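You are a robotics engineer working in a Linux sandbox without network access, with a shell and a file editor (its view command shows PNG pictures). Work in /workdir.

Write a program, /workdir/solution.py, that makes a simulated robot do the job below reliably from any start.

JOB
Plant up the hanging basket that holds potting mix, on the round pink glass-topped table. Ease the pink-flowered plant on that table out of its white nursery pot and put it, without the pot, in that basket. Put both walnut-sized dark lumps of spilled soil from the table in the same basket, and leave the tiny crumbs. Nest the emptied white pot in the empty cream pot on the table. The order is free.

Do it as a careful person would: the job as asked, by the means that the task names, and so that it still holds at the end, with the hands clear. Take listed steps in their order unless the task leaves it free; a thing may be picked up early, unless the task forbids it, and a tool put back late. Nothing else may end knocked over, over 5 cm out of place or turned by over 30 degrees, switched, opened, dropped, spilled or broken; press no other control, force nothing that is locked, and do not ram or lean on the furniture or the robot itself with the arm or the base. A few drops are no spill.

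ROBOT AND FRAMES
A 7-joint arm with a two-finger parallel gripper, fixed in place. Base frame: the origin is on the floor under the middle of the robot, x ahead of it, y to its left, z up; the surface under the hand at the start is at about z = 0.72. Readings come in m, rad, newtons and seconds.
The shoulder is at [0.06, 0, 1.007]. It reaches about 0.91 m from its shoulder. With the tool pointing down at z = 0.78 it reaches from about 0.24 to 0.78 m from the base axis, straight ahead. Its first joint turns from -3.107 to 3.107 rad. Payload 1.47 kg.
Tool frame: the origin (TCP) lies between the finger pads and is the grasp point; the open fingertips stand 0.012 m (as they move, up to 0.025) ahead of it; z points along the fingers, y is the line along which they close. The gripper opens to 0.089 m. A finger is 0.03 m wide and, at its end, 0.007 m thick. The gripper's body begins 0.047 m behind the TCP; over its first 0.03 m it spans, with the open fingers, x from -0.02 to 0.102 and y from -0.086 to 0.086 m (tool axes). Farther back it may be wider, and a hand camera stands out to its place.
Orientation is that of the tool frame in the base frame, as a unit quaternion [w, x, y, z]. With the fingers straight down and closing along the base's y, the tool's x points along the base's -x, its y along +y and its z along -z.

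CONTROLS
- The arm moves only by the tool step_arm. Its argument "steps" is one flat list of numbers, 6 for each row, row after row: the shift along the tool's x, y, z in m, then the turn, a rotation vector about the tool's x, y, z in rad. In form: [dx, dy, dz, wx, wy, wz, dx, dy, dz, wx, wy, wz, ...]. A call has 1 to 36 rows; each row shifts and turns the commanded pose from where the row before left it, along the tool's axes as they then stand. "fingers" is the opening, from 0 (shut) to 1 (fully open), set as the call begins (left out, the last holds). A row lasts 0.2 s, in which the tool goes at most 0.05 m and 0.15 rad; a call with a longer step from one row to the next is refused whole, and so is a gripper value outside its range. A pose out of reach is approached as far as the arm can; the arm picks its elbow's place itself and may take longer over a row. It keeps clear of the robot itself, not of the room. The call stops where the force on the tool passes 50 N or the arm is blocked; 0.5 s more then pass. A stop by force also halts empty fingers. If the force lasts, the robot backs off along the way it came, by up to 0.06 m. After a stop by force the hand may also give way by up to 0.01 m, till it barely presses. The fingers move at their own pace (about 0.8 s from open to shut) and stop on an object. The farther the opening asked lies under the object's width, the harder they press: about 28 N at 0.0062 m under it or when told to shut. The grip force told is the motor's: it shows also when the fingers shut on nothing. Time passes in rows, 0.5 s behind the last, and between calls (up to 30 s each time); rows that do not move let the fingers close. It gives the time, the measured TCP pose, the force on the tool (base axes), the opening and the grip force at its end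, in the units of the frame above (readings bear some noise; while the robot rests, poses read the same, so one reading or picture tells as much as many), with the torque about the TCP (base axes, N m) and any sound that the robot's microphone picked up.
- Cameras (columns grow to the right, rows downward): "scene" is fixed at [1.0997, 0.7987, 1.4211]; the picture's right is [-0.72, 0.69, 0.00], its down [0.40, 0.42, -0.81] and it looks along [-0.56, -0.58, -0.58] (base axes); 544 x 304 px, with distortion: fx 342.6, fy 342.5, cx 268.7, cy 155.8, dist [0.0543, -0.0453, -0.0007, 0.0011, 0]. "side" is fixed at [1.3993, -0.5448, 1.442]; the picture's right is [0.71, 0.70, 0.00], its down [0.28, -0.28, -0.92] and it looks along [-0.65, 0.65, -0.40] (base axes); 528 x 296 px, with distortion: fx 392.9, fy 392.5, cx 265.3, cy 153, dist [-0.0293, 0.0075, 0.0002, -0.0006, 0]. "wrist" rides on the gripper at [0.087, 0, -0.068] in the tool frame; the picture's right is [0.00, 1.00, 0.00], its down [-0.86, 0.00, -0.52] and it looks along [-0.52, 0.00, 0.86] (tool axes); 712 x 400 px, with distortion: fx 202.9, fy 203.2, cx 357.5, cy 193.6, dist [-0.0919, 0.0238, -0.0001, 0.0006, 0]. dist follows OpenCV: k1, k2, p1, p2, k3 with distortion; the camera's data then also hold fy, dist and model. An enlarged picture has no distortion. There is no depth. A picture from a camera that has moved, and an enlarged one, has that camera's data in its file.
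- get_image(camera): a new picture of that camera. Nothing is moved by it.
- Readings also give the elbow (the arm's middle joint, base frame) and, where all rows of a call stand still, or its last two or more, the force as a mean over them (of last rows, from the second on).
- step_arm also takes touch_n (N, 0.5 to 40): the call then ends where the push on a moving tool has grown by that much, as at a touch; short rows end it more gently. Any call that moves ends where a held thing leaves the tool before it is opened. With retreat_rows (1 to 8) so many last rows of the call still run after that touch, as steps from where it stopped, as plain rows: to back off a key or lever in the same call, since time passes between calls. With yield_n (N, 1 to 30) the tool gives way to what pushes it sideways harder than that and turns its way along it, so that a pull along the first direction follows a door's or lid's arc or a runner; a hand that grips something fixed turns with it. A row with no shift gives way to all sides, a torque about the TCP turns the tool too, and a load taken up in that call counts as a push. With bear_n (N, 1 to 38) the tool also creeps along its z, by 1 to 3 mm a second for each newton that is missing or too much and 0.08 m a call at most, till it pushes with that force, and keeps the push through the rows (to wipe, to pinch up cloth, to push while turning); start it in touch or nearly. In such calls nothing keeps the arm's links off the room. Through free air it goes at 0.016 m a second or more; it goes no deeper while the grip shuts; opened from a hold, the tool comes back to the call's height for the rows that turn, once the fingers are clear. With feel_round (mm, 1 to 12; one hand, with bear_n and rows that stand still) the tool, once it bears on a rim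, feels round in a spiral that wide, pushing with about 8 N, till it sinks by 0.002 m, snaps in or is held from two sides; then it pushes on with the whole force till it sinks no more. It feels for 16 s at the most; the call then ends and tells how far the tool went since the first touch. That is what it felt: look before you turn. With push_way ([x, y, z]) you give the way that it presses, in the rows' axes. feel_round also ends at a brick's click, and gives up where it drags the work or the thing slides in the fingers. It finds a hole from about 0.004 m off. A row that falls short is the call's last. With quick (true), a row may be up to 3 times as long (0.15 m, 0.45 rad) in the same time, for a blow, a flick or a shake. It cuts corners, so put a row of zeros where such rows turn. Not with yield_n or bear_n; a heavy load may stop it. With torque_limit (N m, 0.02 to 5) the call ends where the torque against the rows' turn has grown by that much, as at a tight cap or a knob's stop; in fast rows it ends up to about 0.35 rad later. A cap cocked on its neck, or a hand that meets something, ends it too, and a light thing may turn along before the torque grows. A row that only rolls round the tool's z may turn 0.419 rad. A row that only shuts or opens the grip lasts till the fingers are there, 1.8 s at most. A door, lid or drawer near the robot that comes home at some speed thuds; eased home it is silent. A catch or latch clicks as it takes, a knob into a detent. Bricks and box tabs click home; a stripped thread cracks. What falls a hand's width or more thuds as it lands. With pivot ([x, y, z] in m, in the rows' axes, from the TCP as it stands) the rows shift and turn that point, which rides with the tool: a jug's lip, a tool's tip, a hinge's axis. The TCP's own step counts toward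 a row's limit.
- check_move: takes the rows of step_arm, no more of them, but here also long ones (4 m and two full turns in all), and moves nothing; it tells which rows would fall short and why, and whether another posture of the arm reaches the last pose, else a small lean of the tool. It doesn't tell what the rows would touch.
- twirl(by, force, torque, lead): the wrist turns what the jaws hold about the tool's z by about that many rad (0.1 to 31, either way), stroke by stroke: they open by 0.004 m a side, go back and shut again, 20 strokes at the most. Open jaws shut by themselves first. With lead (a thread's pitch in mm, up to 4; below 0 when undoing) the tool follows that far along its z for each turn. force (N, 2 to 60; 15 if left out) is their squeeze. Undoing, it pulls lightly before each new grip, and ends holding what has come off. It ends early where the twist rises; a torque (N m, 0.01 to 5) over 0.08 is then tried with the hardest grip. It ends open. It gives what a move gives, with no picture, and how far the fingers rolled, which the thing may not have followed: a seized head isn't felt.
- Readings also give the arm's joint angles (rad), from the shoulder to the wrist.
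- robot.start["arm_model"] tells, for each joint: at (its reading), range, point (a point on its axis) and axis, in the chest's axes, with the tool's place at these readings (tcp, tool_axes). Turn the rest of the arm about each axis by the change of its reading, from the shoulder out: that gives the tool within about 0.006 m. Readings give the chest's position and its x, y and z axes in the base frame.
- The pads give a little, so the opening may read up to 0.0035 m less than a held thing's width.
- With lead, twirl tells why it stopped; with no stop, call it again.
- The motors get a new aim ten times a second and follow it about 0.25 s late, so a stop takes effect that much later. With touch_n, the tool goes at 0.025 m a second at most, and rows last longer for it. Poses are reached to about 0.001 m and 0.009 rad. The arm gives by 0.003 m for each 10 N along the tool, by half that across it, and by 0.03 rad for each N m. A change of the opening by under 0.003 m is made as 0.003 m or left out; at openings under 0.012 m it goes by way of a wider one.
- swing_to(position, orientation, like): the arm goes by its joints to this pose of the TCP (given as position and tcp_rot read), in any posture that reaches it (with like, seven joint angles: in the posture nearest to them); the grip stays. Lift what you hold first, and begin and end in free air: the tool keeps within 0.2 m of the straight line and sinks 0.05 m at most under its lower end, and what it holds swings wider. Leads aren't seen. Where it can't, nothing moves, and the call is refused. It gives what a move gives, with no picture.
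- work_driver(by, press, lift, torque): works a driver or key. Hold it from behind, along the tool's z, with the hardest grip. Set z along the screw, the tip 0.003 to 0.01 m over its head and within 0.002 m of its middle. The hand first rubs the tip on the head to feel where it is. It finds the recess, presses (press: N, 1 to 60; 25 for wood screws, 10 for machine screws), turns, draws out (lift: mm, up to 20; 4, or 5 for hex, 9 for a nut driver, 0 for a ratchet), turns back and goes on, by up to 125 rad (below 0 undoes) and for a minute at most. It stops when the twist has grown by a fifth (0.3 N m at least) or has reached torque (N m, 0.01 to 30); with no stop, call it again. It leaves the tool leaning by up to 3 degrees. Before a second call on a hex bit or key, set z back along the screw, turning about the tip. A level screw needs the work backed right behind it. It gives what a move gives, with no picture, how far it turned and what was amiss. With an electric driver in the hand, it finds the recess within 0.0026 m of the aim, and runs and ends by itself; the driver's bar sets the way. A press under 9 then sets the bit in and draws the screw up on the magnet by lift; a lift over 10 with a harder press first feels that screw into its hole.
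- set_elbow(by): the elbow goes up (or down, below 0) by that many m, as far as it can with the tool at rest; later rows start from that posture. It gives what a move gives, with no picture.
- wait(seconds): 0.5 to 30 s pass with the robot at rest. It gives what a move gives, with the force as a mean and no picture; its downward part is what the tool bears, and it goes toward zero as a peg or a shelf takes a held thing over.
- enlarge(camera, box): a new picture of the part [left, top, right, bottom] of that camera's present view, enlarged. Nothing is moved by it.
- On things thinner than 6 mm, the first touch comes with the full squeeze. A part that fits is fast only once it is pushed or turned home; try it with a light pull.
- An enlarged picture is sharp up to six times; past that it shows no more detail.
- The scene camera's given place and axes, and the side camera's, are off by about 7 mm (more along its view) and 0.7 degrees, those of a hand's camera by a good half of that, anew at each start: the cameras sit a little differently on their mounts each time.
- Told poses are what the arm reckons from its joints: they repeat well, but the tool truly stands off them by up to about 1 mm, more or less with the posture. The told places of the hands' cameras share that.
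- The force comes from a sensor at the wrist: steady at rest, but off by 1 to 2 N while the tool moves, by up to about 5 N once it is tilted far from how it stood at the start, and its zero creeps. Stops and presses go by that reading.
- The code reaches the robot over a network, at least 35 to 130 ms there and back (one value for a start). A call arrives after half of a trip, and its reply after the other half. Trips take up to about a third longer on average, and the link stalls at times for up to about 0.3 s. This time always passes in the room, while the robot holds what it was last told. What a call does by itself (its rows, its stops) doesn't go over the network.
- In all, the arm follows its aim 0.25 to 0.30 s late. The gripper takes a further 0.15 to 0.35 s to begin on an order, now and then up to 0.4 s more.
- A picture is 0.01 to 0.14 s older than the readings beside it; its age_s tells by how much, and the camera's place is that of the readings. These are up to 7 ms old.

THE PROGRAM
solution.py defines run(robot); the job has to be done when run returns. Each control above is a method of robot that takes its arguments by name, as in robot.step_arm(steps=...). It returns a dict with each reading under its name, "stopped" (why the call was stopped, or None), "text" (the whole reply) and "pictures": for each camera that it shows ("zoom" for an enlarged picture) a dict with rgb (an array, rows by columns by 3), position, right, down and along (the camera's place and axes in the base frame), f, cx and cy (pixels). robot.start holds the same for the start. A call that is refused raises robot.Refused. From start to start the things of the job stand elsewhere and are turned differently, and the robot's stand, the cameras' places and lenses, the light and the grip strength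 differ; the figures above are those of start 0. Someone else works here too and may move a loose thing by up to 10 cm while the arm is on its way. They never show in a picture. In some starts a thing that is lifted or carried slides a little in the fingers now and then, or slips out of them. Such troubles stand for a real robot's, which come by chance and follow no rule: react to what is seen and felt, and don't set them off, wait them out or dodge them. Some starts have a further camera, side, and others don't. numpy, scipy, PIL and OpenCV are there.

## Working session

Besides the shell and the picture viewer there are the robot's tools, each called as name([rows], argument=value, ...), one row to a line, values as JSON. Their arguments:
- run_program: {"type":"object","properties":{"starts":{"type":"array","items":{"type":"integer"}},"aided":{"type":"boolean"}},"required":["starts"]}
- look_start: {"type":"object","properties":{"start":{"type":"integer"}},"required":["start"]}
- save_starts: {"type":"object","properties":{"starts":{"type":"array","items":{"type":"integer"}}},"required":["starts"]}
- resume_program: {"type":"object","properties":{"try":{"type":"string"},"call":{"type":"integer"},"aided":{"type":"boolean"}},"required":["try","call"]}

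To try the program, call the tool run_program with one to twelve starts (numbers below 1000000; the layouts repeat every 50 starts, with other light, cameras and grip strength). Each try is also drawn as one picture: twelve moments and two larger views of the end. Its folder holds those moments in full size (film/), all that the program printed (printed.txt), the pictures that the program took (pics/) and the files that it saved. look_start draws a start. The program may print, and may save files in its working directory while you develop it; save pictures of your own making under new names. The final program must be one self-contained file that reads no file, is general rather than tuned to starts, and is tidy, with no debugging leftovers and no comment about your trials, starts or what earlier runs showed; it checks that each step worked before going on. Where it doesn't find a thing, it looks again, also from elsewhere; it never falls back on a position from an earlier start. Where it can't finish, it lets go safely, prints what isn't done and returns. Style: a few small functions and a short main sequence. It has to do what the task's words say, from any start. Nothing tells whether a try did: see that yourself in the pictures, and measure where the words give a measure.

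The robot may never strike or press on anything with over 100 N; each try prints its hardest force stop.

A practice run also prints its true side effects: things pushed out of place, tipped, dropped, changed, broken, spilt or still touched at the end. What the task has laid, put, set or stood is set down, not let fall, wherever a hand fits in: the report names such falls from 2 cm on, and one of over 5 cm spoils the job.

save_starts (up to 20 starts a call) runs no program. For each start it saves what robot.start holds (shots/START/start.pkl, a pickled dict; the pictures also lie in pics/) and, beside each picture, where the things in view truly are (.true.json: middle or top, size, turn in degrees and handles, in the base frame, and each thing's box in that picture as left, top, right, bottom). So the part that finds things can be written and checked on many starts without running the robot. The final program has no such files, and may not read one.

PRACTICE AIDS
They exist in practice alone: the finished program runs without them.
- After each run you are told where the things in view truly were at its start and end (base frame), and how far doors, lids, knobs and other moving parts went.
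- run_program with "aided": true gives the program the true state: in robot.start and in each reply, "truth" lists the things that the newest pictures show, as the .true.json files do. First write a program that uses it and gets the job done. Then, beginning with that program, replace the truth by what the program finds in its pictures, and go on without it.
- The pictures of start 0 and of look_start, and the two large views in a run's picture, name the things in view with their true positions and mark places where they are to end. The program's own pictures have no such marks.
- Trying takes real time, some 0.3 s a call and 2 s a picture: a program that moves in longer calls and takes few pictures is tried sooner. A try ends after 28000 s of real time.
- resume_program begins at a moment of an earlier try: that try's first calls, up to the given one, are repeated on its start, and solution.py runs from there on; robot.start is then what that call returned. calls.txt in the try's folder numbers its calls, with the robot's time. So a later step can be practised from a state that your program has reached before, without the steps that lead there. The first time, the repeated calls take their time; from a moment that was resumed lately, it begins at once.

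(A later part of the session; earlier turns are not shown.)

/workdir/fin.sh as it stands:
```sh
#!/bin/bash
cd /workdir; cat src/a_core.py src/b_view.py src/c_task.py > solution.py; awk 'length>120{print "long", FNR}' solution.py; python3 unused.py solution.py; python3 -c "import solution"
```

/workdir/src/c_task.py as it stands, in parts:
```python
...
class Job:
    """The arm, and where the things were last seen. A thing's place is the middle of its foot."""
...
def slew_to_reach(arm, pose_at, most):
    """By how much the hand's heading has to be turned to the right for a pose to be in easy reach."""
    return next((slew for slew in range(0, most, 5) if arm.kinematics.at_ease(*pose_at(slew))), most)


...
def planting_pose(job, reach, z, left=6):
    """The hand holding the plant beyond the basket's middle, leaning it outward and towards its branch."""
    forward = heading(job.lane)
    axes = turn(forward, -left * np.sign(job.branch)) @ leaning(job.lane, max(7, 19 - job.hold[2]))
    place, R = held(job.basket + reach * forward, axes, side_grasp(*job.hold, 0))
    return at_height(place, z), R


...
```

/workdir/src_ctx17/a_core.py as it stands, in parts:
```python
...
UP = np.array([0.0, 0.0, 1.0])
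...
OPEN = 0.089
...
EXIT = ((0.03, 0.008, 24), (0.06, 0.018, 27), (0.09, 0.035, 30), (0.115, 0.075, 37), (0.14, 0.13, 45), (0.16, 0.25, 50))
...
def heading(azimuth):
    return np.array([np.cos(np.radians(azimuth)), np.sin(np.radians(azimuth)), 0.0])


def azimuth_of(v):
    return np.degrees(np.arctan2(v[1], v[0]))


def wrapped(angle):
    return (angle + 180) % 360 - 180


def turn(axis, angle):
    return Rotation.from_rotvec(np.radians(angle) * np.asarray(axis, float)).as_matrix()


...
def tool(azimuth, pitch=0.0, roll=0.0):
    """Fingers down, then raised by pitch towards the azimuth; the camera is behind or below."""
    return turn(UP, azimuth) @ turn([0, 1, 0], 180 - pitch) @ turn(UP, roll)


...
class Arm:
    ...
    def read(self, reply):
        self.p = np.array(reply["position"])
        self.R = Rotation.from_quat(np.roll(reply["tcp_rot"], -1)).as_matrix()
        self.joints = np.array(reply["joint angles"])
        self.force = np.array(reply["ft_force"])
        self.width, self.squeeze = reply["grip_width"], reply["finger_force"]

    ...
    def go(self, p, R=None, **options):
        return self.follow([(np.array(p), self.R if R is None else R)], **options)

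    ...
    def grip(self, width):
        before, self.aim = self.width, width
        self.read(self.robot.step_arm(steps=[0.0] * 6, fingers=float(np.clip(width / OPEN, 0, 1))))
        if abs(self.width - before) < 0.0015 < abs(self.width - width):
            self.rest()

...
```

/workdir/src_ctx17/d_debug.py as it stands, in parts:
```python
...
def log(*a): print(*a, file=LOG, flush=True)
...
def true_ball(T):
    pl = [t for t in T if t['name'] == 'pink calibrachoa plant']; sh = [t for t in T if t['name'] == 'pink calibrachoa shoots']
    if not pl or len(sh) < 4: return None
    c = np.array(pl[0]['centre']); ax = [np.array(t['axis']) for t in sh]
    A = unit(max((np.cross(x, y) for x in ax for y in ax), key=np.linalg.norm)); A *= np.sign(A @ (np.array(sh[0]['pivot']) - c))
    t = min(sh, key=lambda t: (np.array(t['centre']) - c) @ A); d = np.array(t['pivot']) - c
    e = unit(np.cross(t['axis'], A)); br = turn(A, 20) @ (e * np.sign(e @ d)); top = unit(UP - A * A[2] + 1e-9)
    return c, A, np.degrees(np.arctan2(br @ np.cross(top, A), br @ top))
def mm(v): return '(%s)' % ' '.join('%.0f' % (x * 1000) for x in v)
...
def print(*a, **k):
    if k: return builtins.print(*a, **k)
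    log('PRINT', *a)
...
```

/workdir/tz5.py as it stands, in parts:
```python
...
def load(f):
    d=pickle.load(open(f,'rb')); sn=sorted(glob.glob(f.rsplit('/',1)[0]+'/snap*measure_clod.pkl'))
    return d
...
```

```bash
cd /workdir && cat src/b_view.py && cat src/d_debug.py
```

```text
# ---------------------------------------------------------------- pictures

def solid(*circles):
    """Points on circles (radius, height) about a thing's axis; their hull is its shape."""
    return np.array([radius * heading(angle) + height * UP
                     for radius, height in circles for angle in range(0, 360, 12)])


POT = solid((POT_FOOT, 0), (POT_RIM, POT_HEIGHT))
BALL = solid((BALL_FOOT + 0.002, 0.001), (BALL_TOP, BALL_HEIGHT - 0.002))
LEAVES = solid((0.11, 0.135), (0.115, 0.18), (0.07, 0.235))
CLOD = solid((0.012, -0.012), (0.018, -0.005), (0.018, 0.005), (0.012, 0.012))
JAR = solid((0.045, 0), (0.045, 0.15))
BASKET = solid((0.11, 0), (0.165, 0.08), (BASKET_RIM, BASKET_HEIGHT))
BALL_SIDE = np.array([[np.interp(height, (0, BALL_HEIGHT), (BALL_FOOT, BALL_TOP)) * heading(angle) + height * UP
                       for angle in range(142, 219, 2)] for height in np.arange(0.016, 0.056, 0.001)])
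# The blossoms on the plant's trailing branch, with the branch towards -x.
BLOSSOMS = np.array([(-0.098, 0.038, 0.048), (-0.086, -0.022, 0.072), (-0.106, 0.026, 0.116), (-0.074, -0.05, 0.144)])


def placed(shape, foot, axes=np.eye(3)):
    return foot + shape @ axes.T


def ramp(values, middle, softness):
    return np.clip((values - middle) / softness, -1, 1)


def hand_parts(width):
    """Corner points, in the tool frame, of the parts of the hand that its camera sees."""
    y, tip = width / 2, 0.027 - 0.012 * (width / OPEN) ** 2
    boxes = [((y - 0.003, y + 0.013), (-0.03, tip)), ((y - 0.008, y + 0.034), (-0.07, tip - 0.038)),
             ((0, 0.08), (-0.08, -0.042))]
    return [np.array([(x, side * y, z) for x in (-0.02, 0.019) for y in ys for z in zs])
            for ys, zs in boxes for side in (1, -1)]


class View:
    """A picture with its camera. Its colours are kept as brightness, redness and yellowness."""

    def __init__(self, picture, hand=np.eye(3), mounting=np.zeros(3)):
        self.hand = hand
        self.origin = picture["position"] + hand @ mounting
        self.axes = np.array([picture["right"], picture["down"], picture["along"]])
        self.focal = np.array([picture["f"], picture.get("fy", picture["f"])])
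        self.centre = np.array([picture["cx"], picture["cy"]])
        self.distortion = np.array(picture.get("dist", np.zeros(5)))
        self.size = picture["rgb"].shape[:2]
        r, g, b = np.log(cv2.GaussianBlur(picture["rgb"].astype(np.float32), (0, 0), 1.2) + 8).transpose(2, 0, 1)
        self.colours = np.array([(r + g + b) / 3, r - g, g - b])
        self.pink = (r - g > 0.35) & (g - b < -0.08)

    def pixels(self, points):
        local = (points - self.origin) @ self.axes.T
        xy = local[..., :2] / np.maximum(local[..., 2:], 0.002)
        r2 = np.minimum((xy ** 2).sum(axis=-1, keepdims=True), ((self.centre / self.focal) ** 2).sum())
        k1, k2 = self.distortion[:2]
        return np.clip(self.centre + self.focal * xy * (1 + k1 * r2 + k2 * r2 ** 2), -9000, 9000)

    def sample(self, image, points):
        return cv2.remap(image.astype(np.float32), self.pixels(points).astype(np.float32), None, cv2.INTER_LINEAR)

    def outline(self, points):
        """The window of the picture that the hull of the points lies in, and its mask there."""
        hull = cv2.convexHull(np.round(16 * self.pixels(points)).astype(np.int32))[:, 0]
        low = np.clip(hull.min(axis=0) // 16, 0, np.array(self.size[::-1]) - 1)
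        high = np.clip(hull.max(axis=0) // 16 + 2, low + 1, self.size[::-1])
        mask = cv2.fillConvexPoly(np.zeros((high - low)[::-1], np.uint8), hull - 16 * low, 1, shift=4)
        return (slice(low[1], high[1]), slice(low[0], high[0])), mask.astype(bool)

    def region(self, hulls):
        covered = np.zeros(self.size, bool)
        for window, mask in map(self.outline, hulls):
            covered[window] |= mask
        return covered

    def classify(self, table, hand):
        """Maps of how much each pixel speaks for (1) or against (-1) pots, soil, leaves and basket."""
        camera = np.array([[self.focal[0], 0, self.centre[0]], [0, self.focal[1], self.centre[1]], [0, 0, 1]])
        grid = np.indices(self.size)[::-1].reshape(2, -1).T.astype(float)
        xy = cv2.undistortPoints(grid[:, None], camera, self.distortion)[:, 0]
        rays = (np.c_[xy, np.ones(len(xy))] @ self.axes).reshape(*self.size, 3)
        ground = self.origin + rays * (TABLE - self.origin[2]) / np.minimum(rays[..., 2:], -1e-3)
        reach = np.linalg.norm(ground - table, axis=2)
        free = ~self.region(hand)
        bright, red, yellow = self.colours
        grey = free & (reach < GLASS) & (np.abs(red - 0.06) < 0.15) & (np.abs(yellow) < 0.1)
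        grey = grey if grey.sum() > 200 else free
        grey = grey & (yellow < np.percentile(yellow[grey], 10) + 0.04)
        glass = grey & (np.abs(bright - np.percentile(bright[grey], 35)) < 0.25)
        bright, red, yellow = self.colours - np.median(self.colours[:, glass], axis=1)[:, None, None]
        green = (red < -0.12) & (yellow > 0.12)
        flowers = self.pink & (np.abs(reach - TABLE_RIM) > 0.03)
        plain = free & (cv2.dilate((green | flowers).astype(np.uint8), np.ones((3, 3))) == 0)
        pale = np.maximum(ramp(bright, 0.5, 0.2), np.minimum(ramp(bright, 0.1, 0.1), ramp(yellow, 0.1, 0.03)))
        floor = (reach > TABLE_RIM) & (yellow < 0.08) & (pale > 0)
        dull = cv2.morphologyEx(bright, cv2.MORPH_OPEN, np.ones((9, 9))) < 0.55
        earthy = np.minimum(ramp(yellow, 0.06, 0.03), ramp(red, 0, 0.03))
        self.maps = {
            "pot": np.where(self.pink, -1, pale) * (plain & ~floor),
            "clod": np.where(dull, ramp(yellow, 0.04, 0.025), -1) * (plain & (reach < TABLE_RIM + 0.02)),
            "ball": np.where(dull, earthy, -1) * (plain & (bright > -0.5)),
            "leaves": np.where(green | flowers & (reach < GLASS), 1, -0.4 * ~self.pink) * free,
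            "blossoms": cv2.GaussianBlur(np.float32(flowers & (reach < GLASS)), (0, 0), 3),
            "basket": np.where(bright < -0.3, 0, np.minimum(ramp(yellow, 0.1, 0.05), ramp(red, 0.06, 0.04))) * plain}
        return self


class Evidence:
    """What some views say about one kind of thing, with other known things blanked out."""

    def __init__(self, views, kind, others=()):
        self.layers = [(view, view.maps[kind] * ~view.region(others)) for view in views]

    def votes(self, points):
        """The votes inside the outline of the points, and how many pixels that outline holds."""
        total, area = 0.0, 1
        for view, image in self.layers:
            window, mask = view.outline(points)
            total, area = total + image[window][mask].sum(), area + mask.sum()
        return total, area

    def score(self, points):
        return self.votes(points)[0]

    def share(self, points):
        return np.divide(*self.votes(points))


def climb(score, guesses, steps):
    """From the best of the guesses, step uphill with ever shorter steps."""
    best = np.array(max(guesses, key=score), float)
    value, steps = score(best), np.diag(steps)
    moves = [a + b for a in (*steps, *-steps) for b in (0 * a, *steps, *-steps) if a @ b == 0]
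    for scale in 0.5 ** np.arange(5):
        for _ in range(20):
            top, move = max(((score(best + scale * move), move) for move in moves), key=lambda pair: pair[0])
            if top <= value:
                break
            value, best = top, best + scale * move
    return best


def places_around(middle, radius, step):
    span = np.arange(-int(radius / step), int(radius / step) + 1) * step
    return [(middle[0] + x, middle[1] + y) for x in span for y in span if np.hypot(x, y) <= radius]


def flat_grid(middle, radius, step, z):
    span = np.arange(-radius, radius, step)
    x, y = np.meshgrid(middle[0] + span, middle[1] + span)
    return np.dstack([x, y, np.full_like(x, z)])


def ring_mean(image, inner, outer, step):
    """At each cell of a flat grid, the mean of the image over a ring round it."""
    span = np.arange(-int(outer / step), int(outer / step) + 1) * step
    distance = np.hypot(*np.meshgrid(span, span))
    ring = (inner <= distance) & (distance < outer)
    return cv2.filter2D(image, -1, ring / ring.sum())


def find_table(views):
    """The middle of the pink ring, and the share of the ring that was seen."""
    grid = flat_grid((0, 0), 1.2, 0.004, TABLE)
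    pink = sum(view.sample(view.pink, grid) for view in views) / len(views)
    fit = sum(sign * ring_mean(pink, TABLE_RIM + a, TABLE_RIM + b, 0.004)
              for sign, a, b in ((1, -0.012, 0.012), (-0.5, -0.04, -0.02), (-0.5, 0.02, 0.04)))
    return grid[np.unravel_index(fit.argmax(), fit.shape)], fit.max()


def find_upright(evidence, shape, middle, radius, z=TABLE):
    """The foot of the best fitting upright thing near the middle, and how well it fills its outline."""
    def points(place):
        return placed(shape, at_height(place, z))

    place = climb(lambda place: evidence.score(points(place)), places_around(middle, radius, 0.02), (0.008, 0.008))
    return at_height(place, z), evidence.share(points(place))


def find_clods(evidence, table):
    """The places of walnut-sized brown patches with bare glass round them, the clearest first."""
    grid = flat_grid(table, TABLE_RIM + 0.04, 0.002, TABLE + 0.015)
    layers = [view.sample(image, grid) for view, image in evidence.layers]
    say = np.maximum(sum(np.abs(layer) for layer in layers), 1)
    brown = sum(layers) / say
    inside = ring_mean(brown, 0, 0.015, 0.002)
    around = ring_mean(brown, 0.03, 0.04, 0.002)
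    fit = np.where((inside > 0.45) & (around < -0.15), inside - around, 0)
    fit[np.linalg.norm(grid[..., :2] - table[:2], axis=2) > TABLE_RIM] = 0
    clods = []
    while fit.max() > 1.25:
        peak = grid[np.unravel_index(fit.argmax(), fit.shape)]
        distance = np.linalg.norm(grid - peak, axis=2)
        clods.append(grid[(distance < 0.027) & (brown > 0)].mean(axis=0))
        fit[distance < 0.032] = 0
    return clods


def clod_outline(view, clod):
    """A lump's narrow and long widths and the azimuth of its length, from an enlarged view from above."""
    grid = flat_grid(clod, 0.05, 0.0007, clod[2])
    distance = np.linalg.norm(grid - clod, axis=2)
    bright, yellow = (cv2.blur(view.sample(view.colours[k], grid), (2, 2)) for k in (0, 2))
    soil, around = distance < 0.012, np.abs(distance - 0.04) < 0.005
    yellow[bright > np.median(bright[soil]) + 0.5] = np.percentile(yellow[around], 30)
    edge = 0.25 * np.median(yellow[soil]) + 0.75 * np.percentile(yellow[around], 65)
    brown = cv2.morphologyEx(np.uint8((yellow > edge) & (distance < 0.035)), cv2.MORPH_OPEN, np.ones((4, 4)))
    patches = cv2.findContours(brown, cv2.RETR_EXTERNAL, cv2.CHAIN_APPROX_NONE)[0]
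    patch = max(patches, key=cv2.contourArea, default=None)
    if patch is None or min(cv2.minAreaRect(patch)[1]) < 30:
        raise Setback("the lump is no longer there")
    points = grid[cv2.fillConvexPoly(0 * brown, cv2.convexHull(patch), 1) > 0]
    slant = (view.origin - clod)[:2] / (view.origin - clod)[2]
    spreads, ways = np.linalg.eigh(np.cov(points[:, :2].T) - 0.007 ** 2 * np.outer(slant, slant))
    return 4 * np.sqrt(np.abs(spreads)), azimuth_of(ways[:, 1])


def find_lying(evidence, shape, tilt, middle, radius, azimuths=range(0, 360, 30)):
    """Foot and axes of the best fitting thing that lies tipped on the edge of its foot."""
    edge, height = np.hypot(*shape[0, :2]), shape[-1, 2]

    def pose(x, y, azimuth):
        axes = leaning(azimuth, tilt)
        return at_height((x, y) - height / 2 * axes[:2, 2], TABLE + edge * np.sin(np.radians(tilt))), axes

    def score(values):
        return evidence.score(placed(shape, *pose(*values)))

    places = places_around(middle, radius, 0.025)
    fits = [climb(score, [(*place, azimuth) for place in places], (0.008, 0.008, 8)) for azimuth in azimuths]
    foot, axes = pose(*max(fits, key=score))
    return foot, axes, evidence.share(placed(shape, foot, axes))


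def find_branch(views, foot, axes):
    """The angle of the trailing branch round the lying plant, from the top towards its left."""
    angles = np.arange(-130, 131)
    points = np.array([placed(BLOSSOMS, foot, axes @ turn(UP, -angle)) for angle in angles])
    pink = np.array([view.sample(view.maps["blossoms"], points) for view in views])
    return angles[(pink.min(axis=0) + pink.mean(axis=0)).sum(axis=1).argmax()]


main = run
LOG = open('log.txt', 'w')
np.set_printoptions(precision=3, suppress=True, linewidth=200)
def log(*a): print(*a, file=LOG, flush=True)
SHORT = {'pink calibrachoa plant': 'pl', 'pink calibrachoa nursery pot': 'pot', 'spare nursery pot': 'cr', 'planted hanging basket': 'bk', 'soil clod': 'cl', 'plant food jar': 'jar', 'plant label': 'lab'}
KEYS = {'stopped', 'text', 'time_s', 'position', 'tcp_rot', 'ft_force', 'wrist_torque', 'grip_width', 'finger_force', 'joint angles', 'elbow', 'chest position', 'chest axes', 'pictures', 'arm_model', 'truth', 'taken'}
class Spy:
    def __init__(s, robot):
        s.robot = robot; s.start = dict(robot.start); s.start.setdefault('arm_model', None); s.last = robot.start; s.Refused = robot.Refused; s.seen = {}; s.n = 0
    def __getattr__(s, name):
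        def call(**k):
            r = s.last = getattr(s.robot, name)(**k); s.n += 1; ch = []
            for t in r.get('truth', []):
                if t['name'] in SHORT:
                    key = SHORT[t['name']] + ('%d' % (t['size'][0] * 1000) if t['name'] == 'soil clod' else '')
                    v = np.r_[t['centre'], t['tilt'] / 1000, t['yaw'] / 3000]
                    if key not in s.seen or np.abs(v - s.seen[key]).max() > 0.0025:
                        s.seen[key] = v; ch.append('%s(%d %d %d t%d y%d)' % (key, *np.round(v[:3] * 1000), t['tilt'], t['yaw']))
            sh = [t for t in r.get('truth', []) if t['name'] == 'pink calibrachoa shoots']
            bent = sorted(int(t['now']) for t in sh if abs(t['now']) > 11)
            if bent: ch.append('sh%s' % bent)
            ch += ['%s=%s' % (k, str(r[k])[:60]) for k in r if k not in KEYS and not k.startswith('joints allow') and 'times' not in k and k != 'mean force' and not k.startswith('stopped')]
            if 'position' in r:
                log(s.n, '(%d %d %d)' % tuple(np.round(np.array(r['position']) * 1000)), 'F%.0f,%.0f,%.0f' % tuple(r['ft_force']), 'w%.1f/%.0f' % (r['grip_width'] * 1000, r['finger_force']), 'j %.1f %.1f %.1f' % tuple(np.array(r['joint angles'])[[0, 2, 6]]), (r['stopped'] or '')[8:44], *[r[k] for k in r if 'sound' in k], *ch)
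            elif ch: log(s.n, name, *ch)
            return r
        return call
import pickle, sys, builtins
TRUE = {}
def true_ball(T):
    pl = [t for t in T if t['name'] == 'pink calibrachoa plant']; sh = [t for t in T if t['name'] == 'pink calibrachoa shoots']
    if not pl or len(sh) < 4: return None
    c = np.array(pl[0]['centre']); ax = [np.array(t['axis']) for t in sh]
    A = unit(max((np.cross(x, y) for x in ax for y in ax), key=np.linalg.norm)); A *= np.sign(A @ (np.array(sh[0]['pivot']) - c))
    t = min(sh, key=lambda t: (np.array(t['centre']) - c) @ A); d = np.array(t['pivot']) - c
    e = unit(np.cross(t['axis'], A)); br = turn(A, 20) @ (e * np.sign(e @ d)); top = unit(UP - A * A[2] + 1e-9)
    return c, A, np.degrees(np.arctan2(br @ np.cross(top, A), br @ top))
def mm(v): return '(%s)' % ' '.join('%.0f' % (x * 1000) for x in v)
def instrument():
    view = Job.view
    def view2(job):
        v = view(job); r = job.robot.last; job.count = getattr(job, 'count', 0) + 1; T = r.get('truth', [])
        for n in {t['name'] for t in T}: TRUE[n] = [t for t in T if t['name'] == n]
        if true_ball(T): TRUE['ball'] = true_ball(T)
        who = sys._getframe(1).f_code.co_name
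        if who == 'carry_plant' and true_ball(T):
            c, A, b = true_ball(T); A_ = job.arm.R.T @ A; log('SEE truehold h%.0f dip %.1f side %.1f' % (1000 * ((job.arm.p - c) @ A + 0.0525), np.degrees(np.arctan2(-A_[2], -A_[0])), np.degrees(A_[1])))
        if who == 'look': who = getattr(sys._getframe(1).f_locals['see'], '__name__', 'x').strip('<>')
        pickle.dump(dict(tag=who, pic=r['pictures']['wrist'], truth=T, p=job.arm.p, R=job.arm.R, width=job.arm.width, mounting=job.mounting.copy(), table=job.table, basket=job.basket, pots=dict(job.pots), plant=job.plant), open('snap%02d_%s.pkl' % (job.count, who), 'wb'))
        return v
    Job.view = view2
    def err(name, p): return mm(min((p[:2] - t['centre'][:2] for t in TRUE[name]), key=np.linalg.norm)) if name in TRUE else mm(p)
    POTS = dict(white='pink calibrachoa nursery pot', cream='spare nursery pot')
    shares = []
    for fn in ('find_upright', 'find_lying', 'find_table'):
        def wrap(f):
            def g(*a, **k):
                r = f(*a, **k); shares.append('%.2f' % r[-1]); return r
            return g
        globals()[fn] = wrap(globals()[fn])
    def told(name, text):
        f = getattr(Job, name)
        def g(job, *a, **k):
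            r = f(job, *a, **k)
            try: t = text(job, *a)
            except Exception as e: t = ''
            log('SEE', name[4:], 'ok' if r else 'NO', t, *shares); shares.clear(); return r
        g.__name__ = name; setattr(Job, name, g)
    told('see_table', lambda j, v: 'T' + mm(j.table[:2]) + ' B' + err('planted hanging basket', j.basket) + ' ahead %.0f' % j.ahead)
    told('see_mounting', lambda j, v: mm(j.mounting[:2]))
    told('see_pot', lambda j, v, n, *a: n + err(POTS[n], j.pots[n]))
    told('see_clods', lambda j, v: ' '.join(err('soil clod', c) for c in j.clods))
    def ball(j, v):
        f, ax = j.plant
        if 'ball' not in TRUE: return mm(f) + ' az %.0f branch %.0f' % (azimuth_of(ax[:, 2]), j.branch)
        c, A, b = TRUE['ball']; t = mm(f + 0.0525 * ax[:, 2] - c) + ' daz %.0f tilt %.0f branch %.0f/%.0f' % (wrapped(azimuth_of(ax[:, 2]) - azimuth_of(A)), np.degrees(np.arccos(A[2])), j.branch, b)
        return t
    told('see_pots', lambda j, v: ('FALLEN ' if j.fallen else '') + err(POTS['white'], j.pots['white']))
    told('see_ball', ball); told('see_planted', lambda j, v: '')
    for fn in PHASES:
        def wrap(f, fn=fn):
            def g(*a, **k):
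                log('PHASE', fn); return f(*a, **k)
            g.__name__ = fn; return g
        if fn in globals(): globals()[fn] = wrap(globals()[fn])
    cw = clod_outline
    def cw2(v, c):
        e, a = cw(v, c); t = min(TRUE.get('soil clod', [dict(centre=c, yaw=0, size=[0], tilt=0)]), key=lambda t: apart(t['centre'], c))
        pickle.dump(dict(zoom=SPY.last['pictures']['zoom'], clod=c, truth=t), open('zoom%03d.pkl' % SPY.n, 'wb'))
        log('SEE cl%.0f %.0fx%.0f a%.0f%s' % (t['size'][0] * 1000, *(1000 * e), wrapped(2 * (a - t['yaw'])) / 2, ' t%d' % t['tilt'] if t['tilt'] > 9 else '')); return e, a
    globals()['clod_outline'] = cw2
    mh = measure_hold
    def mh2(*a):
        h = mh(*a); log('SEE hold', np.array(h)); return h
    globals()['measure_hold'] = mh2
    bw = best_way
    def bw2(arm, ways, width, obstacles, *a):
        poses = bw(arm, ways, width, obstacles, *a); g = clearance(poses, width, obstacles)
        log('SEE' if g < 0.005 else 'way', 'gap %.0f' % (g * 1000), sys._getframe(1).f_code.co_name); return poses
    globals()['best_way'] = bw2
    grip = Arm.grip
    def grip2(arm, w):
        grip(arm, w); who = sys._getframe(1).f_code.co_name
        if who in ('close_on_clod', 'grasp_ball') and (arm.squeeze > 0.7 or SPY.last['stopped']): log('SEE g%.1f:%.1f/%.0f%s' % (w * 1000, arm.width * 1000, arm.squeeze, 'L' if SPY.last['stopped'] else ''))
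    Arm.grip = grip2
PHASES = ('grasp_clod', 'carry_clod', 'grasp_potted', 'pour', 'stand_pot', 'right_pot', 'pinch_pot', 'grasp_ball', 'carry_plant', 'bed_in', 'leave_plant', 'stand_clear', 'pick_up_fallen')
def print(*a, **k):
    if k: return builtins.print(*a, **k)
    log('PRINT', *a)
def run(robot):
    global NO
    NO = STARTS.get((round(robot.start['position'][0], 3), round(robot.start['position'][1], 3)))
    log('START', NO, list(robot.start['pictures'])); instrument()
    global SPY; SPY = Spy(robot)
    try: globals().get('probe', main)(SPY)
    except Exception as e:
        import traceback; log('EXC', traceback.format_exc()[-700:]); builtins.print('EXC', repr(e)[:90])
    if 'ball' in TRUE: log('END tilt %.0f' % np.degrees(np.arccos(TRUE['ball'][1][2])), np.round(TRUE['ball'][1], 2))
STARTS= {(0.338, 0.413): 0, (0.377, 0.272): 1, (0.359, -0.105): 2, (0.373, 0.01): 3, (0.213, 0.411): 4, (0.387, 0.055): 5, (0.391, -0.043): 6, (0.364, 0.018): 7, (0.366, 0.139): 8, (0.294, 0.126): 9, (0.291, 0.36): 10, (0.336, 0.415): 11, (0.44, 0.185): 12, (0.335, 0.143): 13, (0.417, 0.25): 14, (0.354, -0.101): 15, (0.39, -0.028): 16, (0.38, -0.043): 17, (0.361, 0.152): 18, (0.383, -0.08): 19, (0.397, 0.253): 20, (0.303, 0.103): 21, (0.381, 0.075): 22, (0.313, 0.215): 23, (0.185, 0.307): 24, (0.374, 0.273): 25, (0.394, 0.033): 26, (0.346, 0.406): 27, (0.251, 0.441): 28, (0.388, 0.005): 29, (0.368, 0.31): 30, (0.188, 0.413): 31, (0.352, 0.267): 32, (0.377, 0.105): 33, (0.377, 0.378): 34, (0.383, -0.083): 35, (0.216, 0.423): 36, (0.12, 0.447): 37, (0.384, 0.079): 38, (0.372, 0.121): 39, (0.22, 0.411): 40, (0.474, 0.246): 41, (0.249, 0.333): 42, (0.438, 0.176): 43, (0.344, 0.246): 44, (0.356, 0.398): 45, (0.409, 0.051): 46, (0.383, -0.021): 47, (0.36, 0.155): 48, (0.372, 0.275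): 49}
ST0={'arm_model': {'at': [0.97564, 0.08762, 0.00279, 1.50901, -0.00105, 1.54601, -2.16386], 'range': [[-3.05433, 3.05433], [-2.02458, 2.05949], [-3.05433, 3.05433], [-0.05236, 3.15905], [-3.05433, 3.05433], [-1.65806, 3.10669], [-3.05433, 3.05433]], 'point': [[0.06, 0.0, 0.0], [0.06, 0.0, 0.0], [0.0744, 0.0212, 0.2919], [0.1036, 0.0646, 0.2873], [0.2959, 0.3503, 0.3559], [0.2959, 0.3503, 0.3559], [0.3383, 0.4132, 0.2589]], 'axis': [[0.0, 0.0, 1.0], [-0.8281, 0.5606, 0.0], [0.049, 0.0724, 0.9962], [-0.8296, 0.5583, 0.0002], [0.5582, 0.8293, -0.0258], [-0.8296, 0.5583, -0.0008], [0.0002, -0.0012, -1.0]], 'slides': [False, False, False, False, False, False, False], 'tcp': [0.3383, 0.413, 0.1091], 'tool_axes': [[-1.0, -0.0006, -0.0002], [-0.0006, 1.0, -0.0012], [0.0002, -0.0012, -1.0]]}, 'chest position': [-0.0001, -0.0, 1.0069], 'position': [0.3382, 0.4131, 1.116], 'tcp_rot': [0.0, -0.001, 1.0, -0.001]}

_K = Kinematics
def Kinematics(start): return _K(start if start['time_s'] == 0 else ST0)
```

```bash
cd /workdir && sed -n 150,220p runs/137_start120/calls.txt | tr '\n' ';' ; ls runs/137_start120/pics | grep png | tail -20 | tr '\n' ' '
```

```text
150 271.1 s wait;151 271.2 s get_image;152 275.9 s swing_to;153 276.7 s step_arm;154 277.8 s wait;155 277.9 s get_image;156 281.0 s swing_to;157 282.6 s step_arm;158 284.0 s step_arm;159 285.1 s wait;160 285.2 s get_image;161 287.2 s step_arm;162 288.4 s step_arm;163 289.8 s step_arm;164 291.7 s step_arm;165 293.5 s step_arm;166 296.7 s step_arm;167 299.8 s step_arm;168 301.1 s step_arm;169 302.3 s step_arm;170 303.7 s step_arm;171 305.2 s swing_to;172 306.7 s step_arm;173 307.8 s wait;174 307.9 s get_image;175 313.5 s swing_to;176 314.4 s step_arm;177 315.4 s wait;178 315.5 s get_image;179 323.4 s swing_to;180 325.2 s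 step_arm;181 326.3 s wait;182 326.4 s get_image;183 333.1 s step_arm;184 335.0 s step_arm;185 336.1 s wait;186 336.2 s get_image;187 337.7 s step_arm;188 338.8 s wait;189 340.0 s step_arm;190 343.2 s step_arm;191 344.8 s step_arm;192 346.2 s swing_to;193 347.1 s step_arm;194 348.2 s wait;195 348.3 s get_image;196 353.9 s swing_to;197 354.8 s step_arm;198 355.9 s wait;199 355.9 s get_image;200 363.7 s swing_to;201 365.5 s step_arm;202 366.6 s wait;203 366.7 s get_image;204 373.4 s step_arm;205 375.4 s step_arm;206 376.5 s wait;207 376.6 s get_image;208 380.4 s step_arm;209 385.8 s step_arm;210 386.9 s wait;211 387.0 s get_image;212 390.4 s step_arm;213 391.5 s wait;214 393.1 s step_arm;215 395.3 s step_arm;216 398.3 s step_arm;217 400.8 s step_arm;218 403.2 s step_arm;219 405.4 s step_arm;220 407.9 s step_arm;128_wrist.png 132_wrist.png 137_wrist.png 143_wrist.png 146_wrist.png 182_wrist.png 186_wrist.png 192_wrist.png 207_wrist.png 212_wrist.png 216_wrist.png 221_wrist.png 230_wrist.png 235_wrist.png 239_wrist.png 244_wrist.png 248_wrist.png 274_wrist.png 278_wrist.png 282_wrist.png 
```

View /workdir/runs/137_start120/film.png

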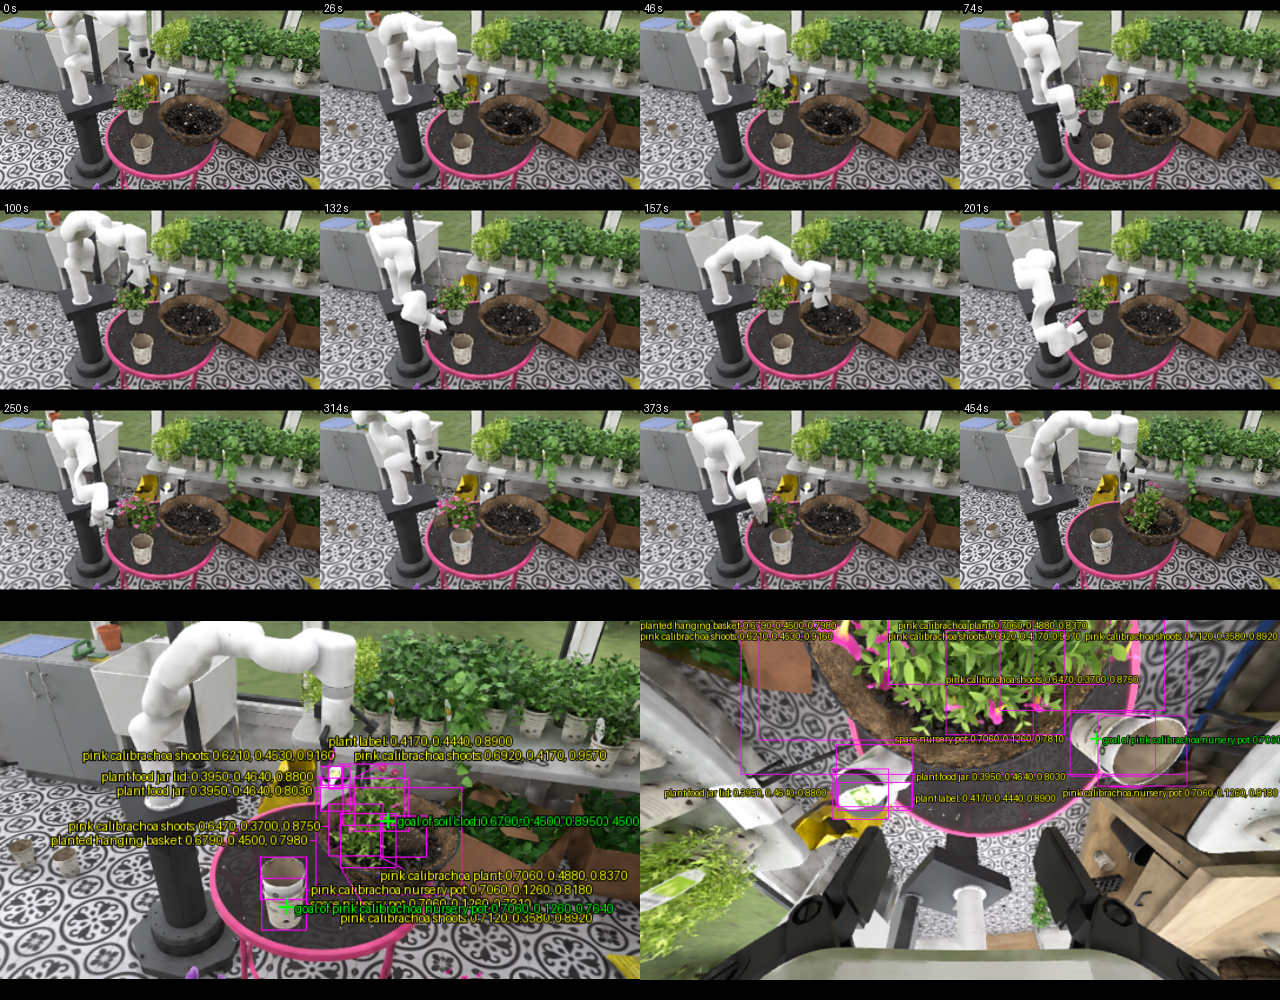

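```bash
cd /workdir && cat src/p21.py | head -30; cat src/p13.py; cat mkjob.py | head -30; cat b.sh sum.sh
```

```text
def probe(robot):
    job = Job(robot); arm = job.arm
    job.find(job.see_table, job.table, 0.15); job.look(job.see_mounting, job.pots["cream"], 0.04, job.sides(job.pots["cream"]), 3); job.look(job.see_clods, job.table, 0.15, job.sides(job.table))
    def lump():
        return min((t for t in robot.last['truth'] if t['name'] == 'soil clod'), key=lambda t: np.linalg.norm(t['centre'] - arm.p))
    def state(p0):
        t = lump(); return 'dz%.1f w%.1f/%.1f Fz%.1f c%s t%d y%d' % (1000 * (arm.p[2] - p0[2]), arm.width * 1000, arm.squeeze, arm.force[2], mm(arm.R.T @ (np.array(t['centre']) - arm.p)), t['tilt'], t['yaw'])
    Arm.holds = lambda a: np.linalg.norm(lump()['centre'] - a.p) < 0.03
    def trials(arm, width):
        p0, R = arm.p - 0.001 * UP, arm.R.copy(); log('W CLOD est %.1f pitch %.0f' % (width * 1000, np.degrees(np.arccos(-R[2, 2]))), lump()['size'])
        arm.grip(width + 0.0045)
        for w in np.arange(width + 0.0025, width - 0.0075, -0.001):
            arm.grip(w + 0.0035); arm.go(p0 + 0.022 * UP, R); arm.grip(w); w0 = arm.width
            hit = arm.go(p0, R, step=0.001, touch_n=7); arm.rest()
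            log('W %.1f(%.1f)' % (w * 1000, w0 * 1000), 'HIT' * bool(hit), state(p0))
            if arm.squeeze > 1.5 or hit and arm.p[2] > p0[2] + 0.003: break
        return True
    globals()['close_on_clod'] = trials
    fo = Arm.follow
    def fo2(a, poses, *x, **k):
        r = fo(a, poses, *x, **k)
        if sys._getframe(1).f_code.co_name == 'carry_clod': log('W   carry', state(a.p))
        return r
    Arm.follow = fo2
    for k, clod in enumerate(list(job.clods)[:2]):
        job.clods = [c for c in job.clods if c is not clod]
        try: grasp_clod(job, clod); carry_clod(job, 98 + 36 * k)
        except Setback as e: log('PRINT', e); stand_clear(job)

def job_at(robot):
    job = Job.__new__(Job); job.robot = robot; job.arm = Arm(robot); job.arm.aim = job.arm.width
    job.table, job.basket, job.mounting = np.array([0.544, 0.344, 0.72]), np.array([0.639, 0.483, 0.72]), np.array([-0.00374, 0.00599, 0.0])
    job.ahead = azimuth_of(job.basket - job.table); job.lane = azimuth_of(job.basket) + 28
    job.pots = dict(white=np.array([0.6705, 0.1635, 0.756])); job.clods = []; job.cream_home = job.fallen = job.jar = None; job.dip = BALL_DIP; job.gathered = 0
    job.plant = (np.array([0.3731, 0.18724, 0.75268]), np.array([[0.28993, -0.58779, 0.75528], [0.21064, 0.80902, 0.54874], [-0.93358, 0.0, 0.35837]]))
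    return job

def probe(robot):
    job = job_at(robot); job.branch = 23
    arm, (foot, axes) = job.arm, job.plant
    hover, *poses = [held(foot, axes @ turn(UP, np.sign(job.branch) * np.clip(68 - abs(job.branch), 0, lean)),
                          side_grasp(forward, up, dip, 0)) for forward, up, dip, lean in SLIDE_ON]
    arm.go(*poses[0])
    for p, R in arm.way(poses, 0.003, 0.13)[6:]:
        arm.go(p, R); log('  up %.0f' % (1000 * (arm.p - foot) @ axes[:, 2]), 'T', np.round(arm.torque @ arm.R, 2), 'Ft', np.round(arm.force @ arm.R, 1))
        robot.get_image(camera='wrist') if np.linalg.norm(arm.force) > 2.5 else 0
    job.view()
"""mkjob.py RUN SNAPGLOB : prints a job_at(robot) that rebuilds the Job from a snap"""
import sys,glob,pickle,numpy as np
s=pickle.load(open(sorted(glob.glob('runs/%s/snap%s.pkl'%(sys.argv[1],sys.argv[2])))[0],'rb'))
A=lambda v:'np.array(%s)'%np.round(np.array(v),5).tolist()
print(f'''
def job_at(robot):
    job = Job.__new__(Job); job.robot = robot; job.arm = Arm(robot); job.arm.aim = job.arm.width
    job.table, job.basket, job.mounting = {A(s['table'])}, {A(s['basket'])}, {A(s['mounting'])}
    job.ahead = azimuth_of(job.basket - job.table); job.lane = azimuth_of(job.basket) + 28
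    job.pots = dict({', '.join(k+'='+A(v) for k,v in s['pots'].items())}); job.clods = []; job.cream_home = job.fallen = job.jar = None; job.hold = BALL_HOLD; job.gathered = 0; job.planted = False
    job.plant = ({A(s['plant'][0])}, {A(s['plant'][1])})
    return job
''')
#!/bin/bash
cd /workdir/src; cat "$@" > ../solution.py; python3 -m pyflakes ../solution.py 2>/dev/null | head; python3 -c "import ast;ast.parse(open('/workdir/solution.py').read())"
#!/bin/bash
# sum.sh RUNPREFIX : one block per start
for d in $(ls -dv /workdir/runs/$1*); do echo -n "${d##*_start}: "; grep -h "^\(${2:-SEE\|PRINT\|EXC\|END}\)" $d/log.txt | grep -v "^SEE \(pot ok\|table ok\|clods\)" | sed 's/^SEE //; s/ ok / /; s/^pot //; s/^PRINT [a-z_]*: /!/' | cut -c1-110 | paste -sd'|' ; done
```

```bash
cd /workdir && cat > src/p22.py <<'E'
def state(job, tag):
    r = job.robot.get_image(camera='scene'); T = r.get('truth', [])
    b = true_ball(T)
    if not b:
        r = job.robot.get_image(camera='wrist'); T = r.get('truth', []); b = true_ball(T)
    if not b: return log(tag, 'no truth')
    c, A, _ = b; f = heading(job.lane); l = heading(job.lane + 90)
    sh = [t for t in T if t['name'] == 'pink calibrachoa shoots']; t = min(sh, key=lambda t: (np.array(t['centre']) - c) @ A)
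    foot = c - 0.0525 * A
    log('W', tag, 'fwd %.0f left %.0f' % (np.degrees(np.arctan2(A @ f, A[2])), np.degrees(np.arctan2(A @ l, A[2]))), 'foot f%.0f l%.0f z%.0f' % (1000 * (foot - job.basket) @ f, 1000 * (foot - job.basket) @ l, 1000 * foot[2]),
        'branch az %.0f' % wrapped(azimuth_of(np.array(t['centre']) - c) - job.lane), 'hand', mm(job.arm.R.T @ (c - job.arm.p)), np.round(job.arm.force, 1))
def probe(robot):
    job = Job.__new__(Job); job.robot = robot; job.arm = arm = Arm(robot); arm.aim = arm.width
    job.basket = np.array([0.679, 0.450, 0.72]); job.lane = azimuth_of(job.basket) + 28
    log('W hand az %.0f lane %.0f' % (azimuth_of(arm.R[:, 2]), job.lane), 'z', arm.p, 'roll %.1f' % np.degrees(arm.R[2, 1]), 'w', arm.width, arm.squeeze)
    job.branch = -np.sign(arm.R[2, 1])
    state(job, 'held')
    arm.grip(OPEN); state(job, 'open')
    start, R = arm.p, arm.R
    away = 14 - slew_to_reach(arm, lambda by: (start, turn(UP, 14 - by) @ R), 10) if job.branch > 0 else 0
    arm.go(start + 0.004 * UP, turn(UP, away) @ R, sweep=0.06); state(job, 'away %d' % away)
    for back, rise, dip in EXIT:
        arm.go(start - back * heading(job.lane + away) + rise * UP, tool(job.lane + away, 90 - dip), step=0.007, sweep=0.05); state(job, 'back %.2f' % back)
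E
./b.sh a_core.py b_view.py c_task.py d_debug.py p22.py
```

```text
(no output)
```

resume_program(try="137_start120", call=226, aided=true)

```text
start 120: the program ran to its end; ended at 443 s after 17 calls; force stops 0; side effects: none; picture: runs/142_start120/film.png
truly, at the start (base frame, m): pink calibrachoa plant middle [0.413, 0.229, 0.776], turned -45.0 degrees; planted hanging basket middle [0.679, 0.45, 0.798], turned -35.0 degrees; soil clod middle [0.54, 0.186, 0.736], turned -125.0 degrees; soil clod middle [0.521, 0.062, 0.732], turned 43.0 degrees; pink calibrachoa nursery pot middle [0.413, 0.229, 0.781], turned -165.0 degrees; spare nursery pot middle [0.707, 0.128, 0.781], turned -45.0 degrees; pink calibrachoa shoots middle [0.473, 0.225, 0.904], turned to 0.1 degrees (shut 0.0, open -50.0); pink calibrachoa shoots middle [0.411, 0.292, 0.901], turned to 0.2 degrees (shut 0.0, open -50.0); pink calibrachoa shoots middle [0.419, 0.167, 0.896], turned to 0.1 degrees (shut 0.0, open -50.0); pink calibrachoa shoots middle [0.343, 0.237, 0.874], turned to 0.2 degrees (shut 0.0, open -50.0); plant label middle [0.417, 0.444, 0.89], turned 51.0 degrees; plant food jar lid middle [0.395, 0.464, 0.88], turned -39.0 degrees; plant food jar middle [0.395, 0.464, 0.803], turned -39.0 degrees; soil crumb middle [0.339, 0.375, 0.724], turned -45.0 degrees; basket hanger cord middle [0.498, 0.462, 0.723]
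truly, at the end (base frame, m): pink calibrachoa plant middle [0.722, 0.533, 0.851], turned -73.0 degrees; planted hanging basket middle [0.679, 0.45, 0.798], turned -35.0 degrees; soil clod middle [0.596, 0.45, 0.809], turned 23.0 degrees; soil clod middle [0.601, 0.483, 0.796], turned -4.0 degrees; pink calibrachoa nursery pot middle [0.706, 0.126, 0.818], turned 170.0 degrees; spare nursery pot middle [0.706, 0.126, 0.781], turned -45.0 degrees; pink calibrachoa shoots middle [0.688, 0.468, 0.963], turned to -0.2 degrees (shut 0.0, open -50.0); pink calibrachoa shoots middle [0.763, 0.491, 0.979], turned to 0.5 degrees (shut 0.0, open -50.0); pink calibrachoa shoots middle [0.74, 0.581, 0.981], turned to 0.9 degrees (shut 0.0, open -50.0); pink calibrachoa shoots middle [0.656, 0.566, 0.947], turned to -0.7 degrees (shut 0.0, open -50.0); plant label middle [0.417, 0.444, 0.89], turned 51.0 degrees; plant food jar lid middle [0.395, 0.464, 0.88], turned -39.0 degrees; plant food jar middle [0.395, 0.464, 0.803], turned -39.0 degrees; basket hanger cord middle [0.498, 0.462, 0.723]
truly, parts that move: pink calibrachoa shoots turns from 0 (shut) to -50 (open) degrees: 0.1 at the start, 0.1 to 0.1 on the way, 0.1 at the end; pink calibrachoa shoots turns from 0 (shut) to -50 (open) degrees: 0.2 at the start, 0.2 to 0.2 on the way, 0.2 at the end; pink calibrachoa shoots turns from 0 (shut) to -50 (open) degrees: 0.1 at the start, -7.8 to 0.1 on the way, -7.8 at the end; pink calibrachoa shoots turns from 0 (shut) to -50 (open) degrees: 0.2 at the start, 0.2 to 0.2 on the way, 0.2 at the end; pink calibrachoa shoots turns from 0 (shut) to -50 (open) degrees: 0.3 at the start, 0.3 to 0.3 on the way, 0.3 at the end; pink calibrachoa shoots turns from 0 (shut) to -50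 (open) degrees: -9.6 at the start, -9.6 to -9.6 on the way, -9.6 at the end; pink calibrachoa shoots turns from 0 (shut) to -50 (open) degrees: 0.1 at the start, 0.1 to 0.1 on the way, 0.1 at the end; pink calibrachoa shoots turns from 0 (shut) to -50 (open) degrees: 0.2 at the start, 0.2 to 0.2 on the way, 0.2 at the end
```

```bash
cd /workdir; grep -h "^W\|^EXC" runs/142_start120/log.txt | cut -c1-200
```

```text
W hand az 59 lane 62 z [0.719 0.533 0.861] roll -6.1 w 0.0824 15.9
W held fwd 4 left 3 foot f100 l2 z794 branch az 76 hand (10 2 16) [ 1.  -4.8  8.4]
W open fwd 2 left 2 foot f99 l0 z800 branch az 78 hand (6 1 13) [ 0.  -1.1  0.2]
W away 14 fwd 2 left 6 foot f100 l2 z799 branch az 86 hand (3 -3 10) [ 0.7 -1.9  1.8]
W back 0.03 fwd 1 left 3 foot f99 l0 z800 branch az 84 hand (1 -2 42) [ 0.  -1.1  0.1]
W back 0.06 fwd -0 left 3 foot f98 l0 z799 branch az 85 hand (-5 -2 74) [-0.1 -1.3  0.4]
W back 0.09 fwd -4 left 2 foot f99 l1 z799 branch az 90 hand (-7 -1 104) [-0.1 -0.7  0.2]
W back 0.12 fwd -1 left 3 foot f99 l1 z799 branch az 85 hand (-4 -1 150) [-0.1 -0.5 -0.1]
W back 0.14 fwd -6 left 2 foot f99 l-0 z799 branch az 91 hand (-1 -1 200) [-0.2 -0.6  0. ]
W back 0.16 fwd -6 left 2 foot f99 l-0 z799 branch az 92 hand (43 -3 304) [ 0.  -0.4  0. ]
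```

```bash
cd /workdir && cat > tilts.py <<'E'
import glob,re,numpy as np,pickle
for d in sorted(glob.glob('runs/12[7-9]_*')+glob.glob('runs/13[0-8]_*')):
    try: t=open(d+'/log.txt').read()
    except: continue
    m=re.search(r'END tilt (\d+) \[(.*)\]',t); s=sorted(glob.glob(d+'/snap*planted.pkl'))
    if not m or not s: continue
    A=np.array(m.group(2).split(),float); b=pickle.load(open(s[-1],'rb'))['basket']; lane=np.arctan2(b[1],b[0])+np.radians(28)
    f=np.array([np.cos(lane),np.sin(lane),0]); l=np.array([-f[1],f[0],0])
    h=re.findall(r'SEE hold \[(.*)\]',t); th=re.findall(r'truehold (.*)',t); br=re.findall(r'branch (\S+)',t)
    print(d[5:],'tilt',m.group(1),'fwd %.0f left %.0f'%(np.degrees(np.arctan2(A@f,A[2])),np.degrees(np.arctan2(A@l,A[2]))),'dip',h[-1].split()[-1][:4] if h else '',th[-1] if th else '',br[-1] if br else '')
E
python3 tilts.py
```

```text
127_start78 tilt 6 fwd 6 left 3 dip 0.12 h66 dip 14.9 side -1.8 49/48
127_start79 tilt 18 fwd 17 left -5 dip -2.7 h74 dip 10.1 side 1.2 32/32
127_start80 tilt 16 fwd 16 left 2 dip -2.3 h67 dip 14.5 side 0.6 24/24
127_start81 tilt 6 fwd 5 left 2 dip -1. h74 dip 13.9 side 1.8 26/27
127_start82 tilt 12 fwd 12 left 2 dip -0.3 h74 dip 14.7 side 0.2 26/27
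127_start83 tilt 8 fwd -7 left 4 dip -0.2 h71 dip 16.0 side -0.1 30/31
127_start84 tilt 13 fwd 11 left 5 dip -3.7 h75 dip 11.7 side 4.5 22/23
127_start85 tilt 8 fwd 8 left -0 dip -0.2 h71 dip 14.0 side 0.0 28/28
127_start86 tilt 12 fwd 11 left 4 dip -0.2 h70 dip 14.1 side -0.0 23/24
127_start87 tilt 9 fwd 9 left 2 dip -1.2 h73 dip 11.9 side 3.0 29/29
132_start83 tilt 32 fwd 32 left -2 dip 0.37 h74 dip 6.4 side 0.3 24/24
132_start84 tilt 16 fwd 16 left 3 dip -8.2 h75 dip 8.9 side 5.4 23/23
132_start87 tilt 16 fwd 16 left -1 dip -0.2 h72 dip 15.2 side -0.2 30/30
132_start88 tilt 12 fwd 11 left 2 dip -0.1 h73 dip 15.2 side -0.1 31/30
132_start89 tilt 7 fwd 7 left 1 dip -0.2 h70 dip 14.8 side 0.7 26/26
132_start90 tilt 13 fwd 9 left -9 dip 1. h71 dip 13.7 side -0.0 23/24
132_start91 tilt 8 fwd 8 left -1 dip -0.3 h72 dip 14.6 side 1.2 34/33
132_start92 tilt 12 fwd 11 left 5 dip -0.1 h71 dip 14.1 side 1.0 24/24
133_start100 tilt 16 fwd 15 left -3 dip 9.25 h68 dip 9.8 side 0.6 29/30
133_start101 tilt 8 fwd 7 left 2 dip 14.6 h72 dip 15.3 side 1.2 25/26
133_start102 tilt 5 fwd 1 left -5 dip 16.3 h70 dip 14.8 side 0.8 28/29
133_start103 tilt 17 fwd 17 left -4 dip 14.8 h71 dip 14.3 side 0.5 28/27
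133_start104 tilt 9 fwd 9 left -4 dip 15.3 h70 dip 13.8 side 1.2 25/25
133_start93 tilt 11 fwd 9 left 6 dip 12.6 h70 dip 12.0 side 1.3 27/27
133_start94 tilt 16 fwd 16 left 1 dip 15.7 h72 dip 15.2 side -0.7 30/30
133_start95 tilt 9 fwd 9 left 1 dip 16.8 h71 dip 14.7 side -0.9 24/25
133_start96 tilt 9 fwd 8 left 5 dip 14.1 h70 dip 16.3 side 0.7 34/35
133_start97 tilt 12 fwd 12 left 3 dip 15.7 h69 dip 13.6 side 0.9 30/29
133_start98 tilt 34 fwd -16 left -31 dip 14.6 h66 dip 13.9 side -0.6 24/24
133_start99 tilt 12 fwd 11 left 5 dip 16.6 h60 dip 12.7 side 3.8 33/33
```

```bash
cd /workdir && sed -i 's/max(7, 19 - job.hold\[2\])/max(9, 21 - job.hold[2])/' src/c_task.py && grep -n "max(9, 21" src/c_task.py && ./fin.sh; rm -rf src_ctx18; cp -r src src_ctx18
```

```text
589:    axes = turn(forward, -left * np.sign(job.branch)) @ leaning(job.lane, max(9, 21 - job.hold[2]))
unused run
```

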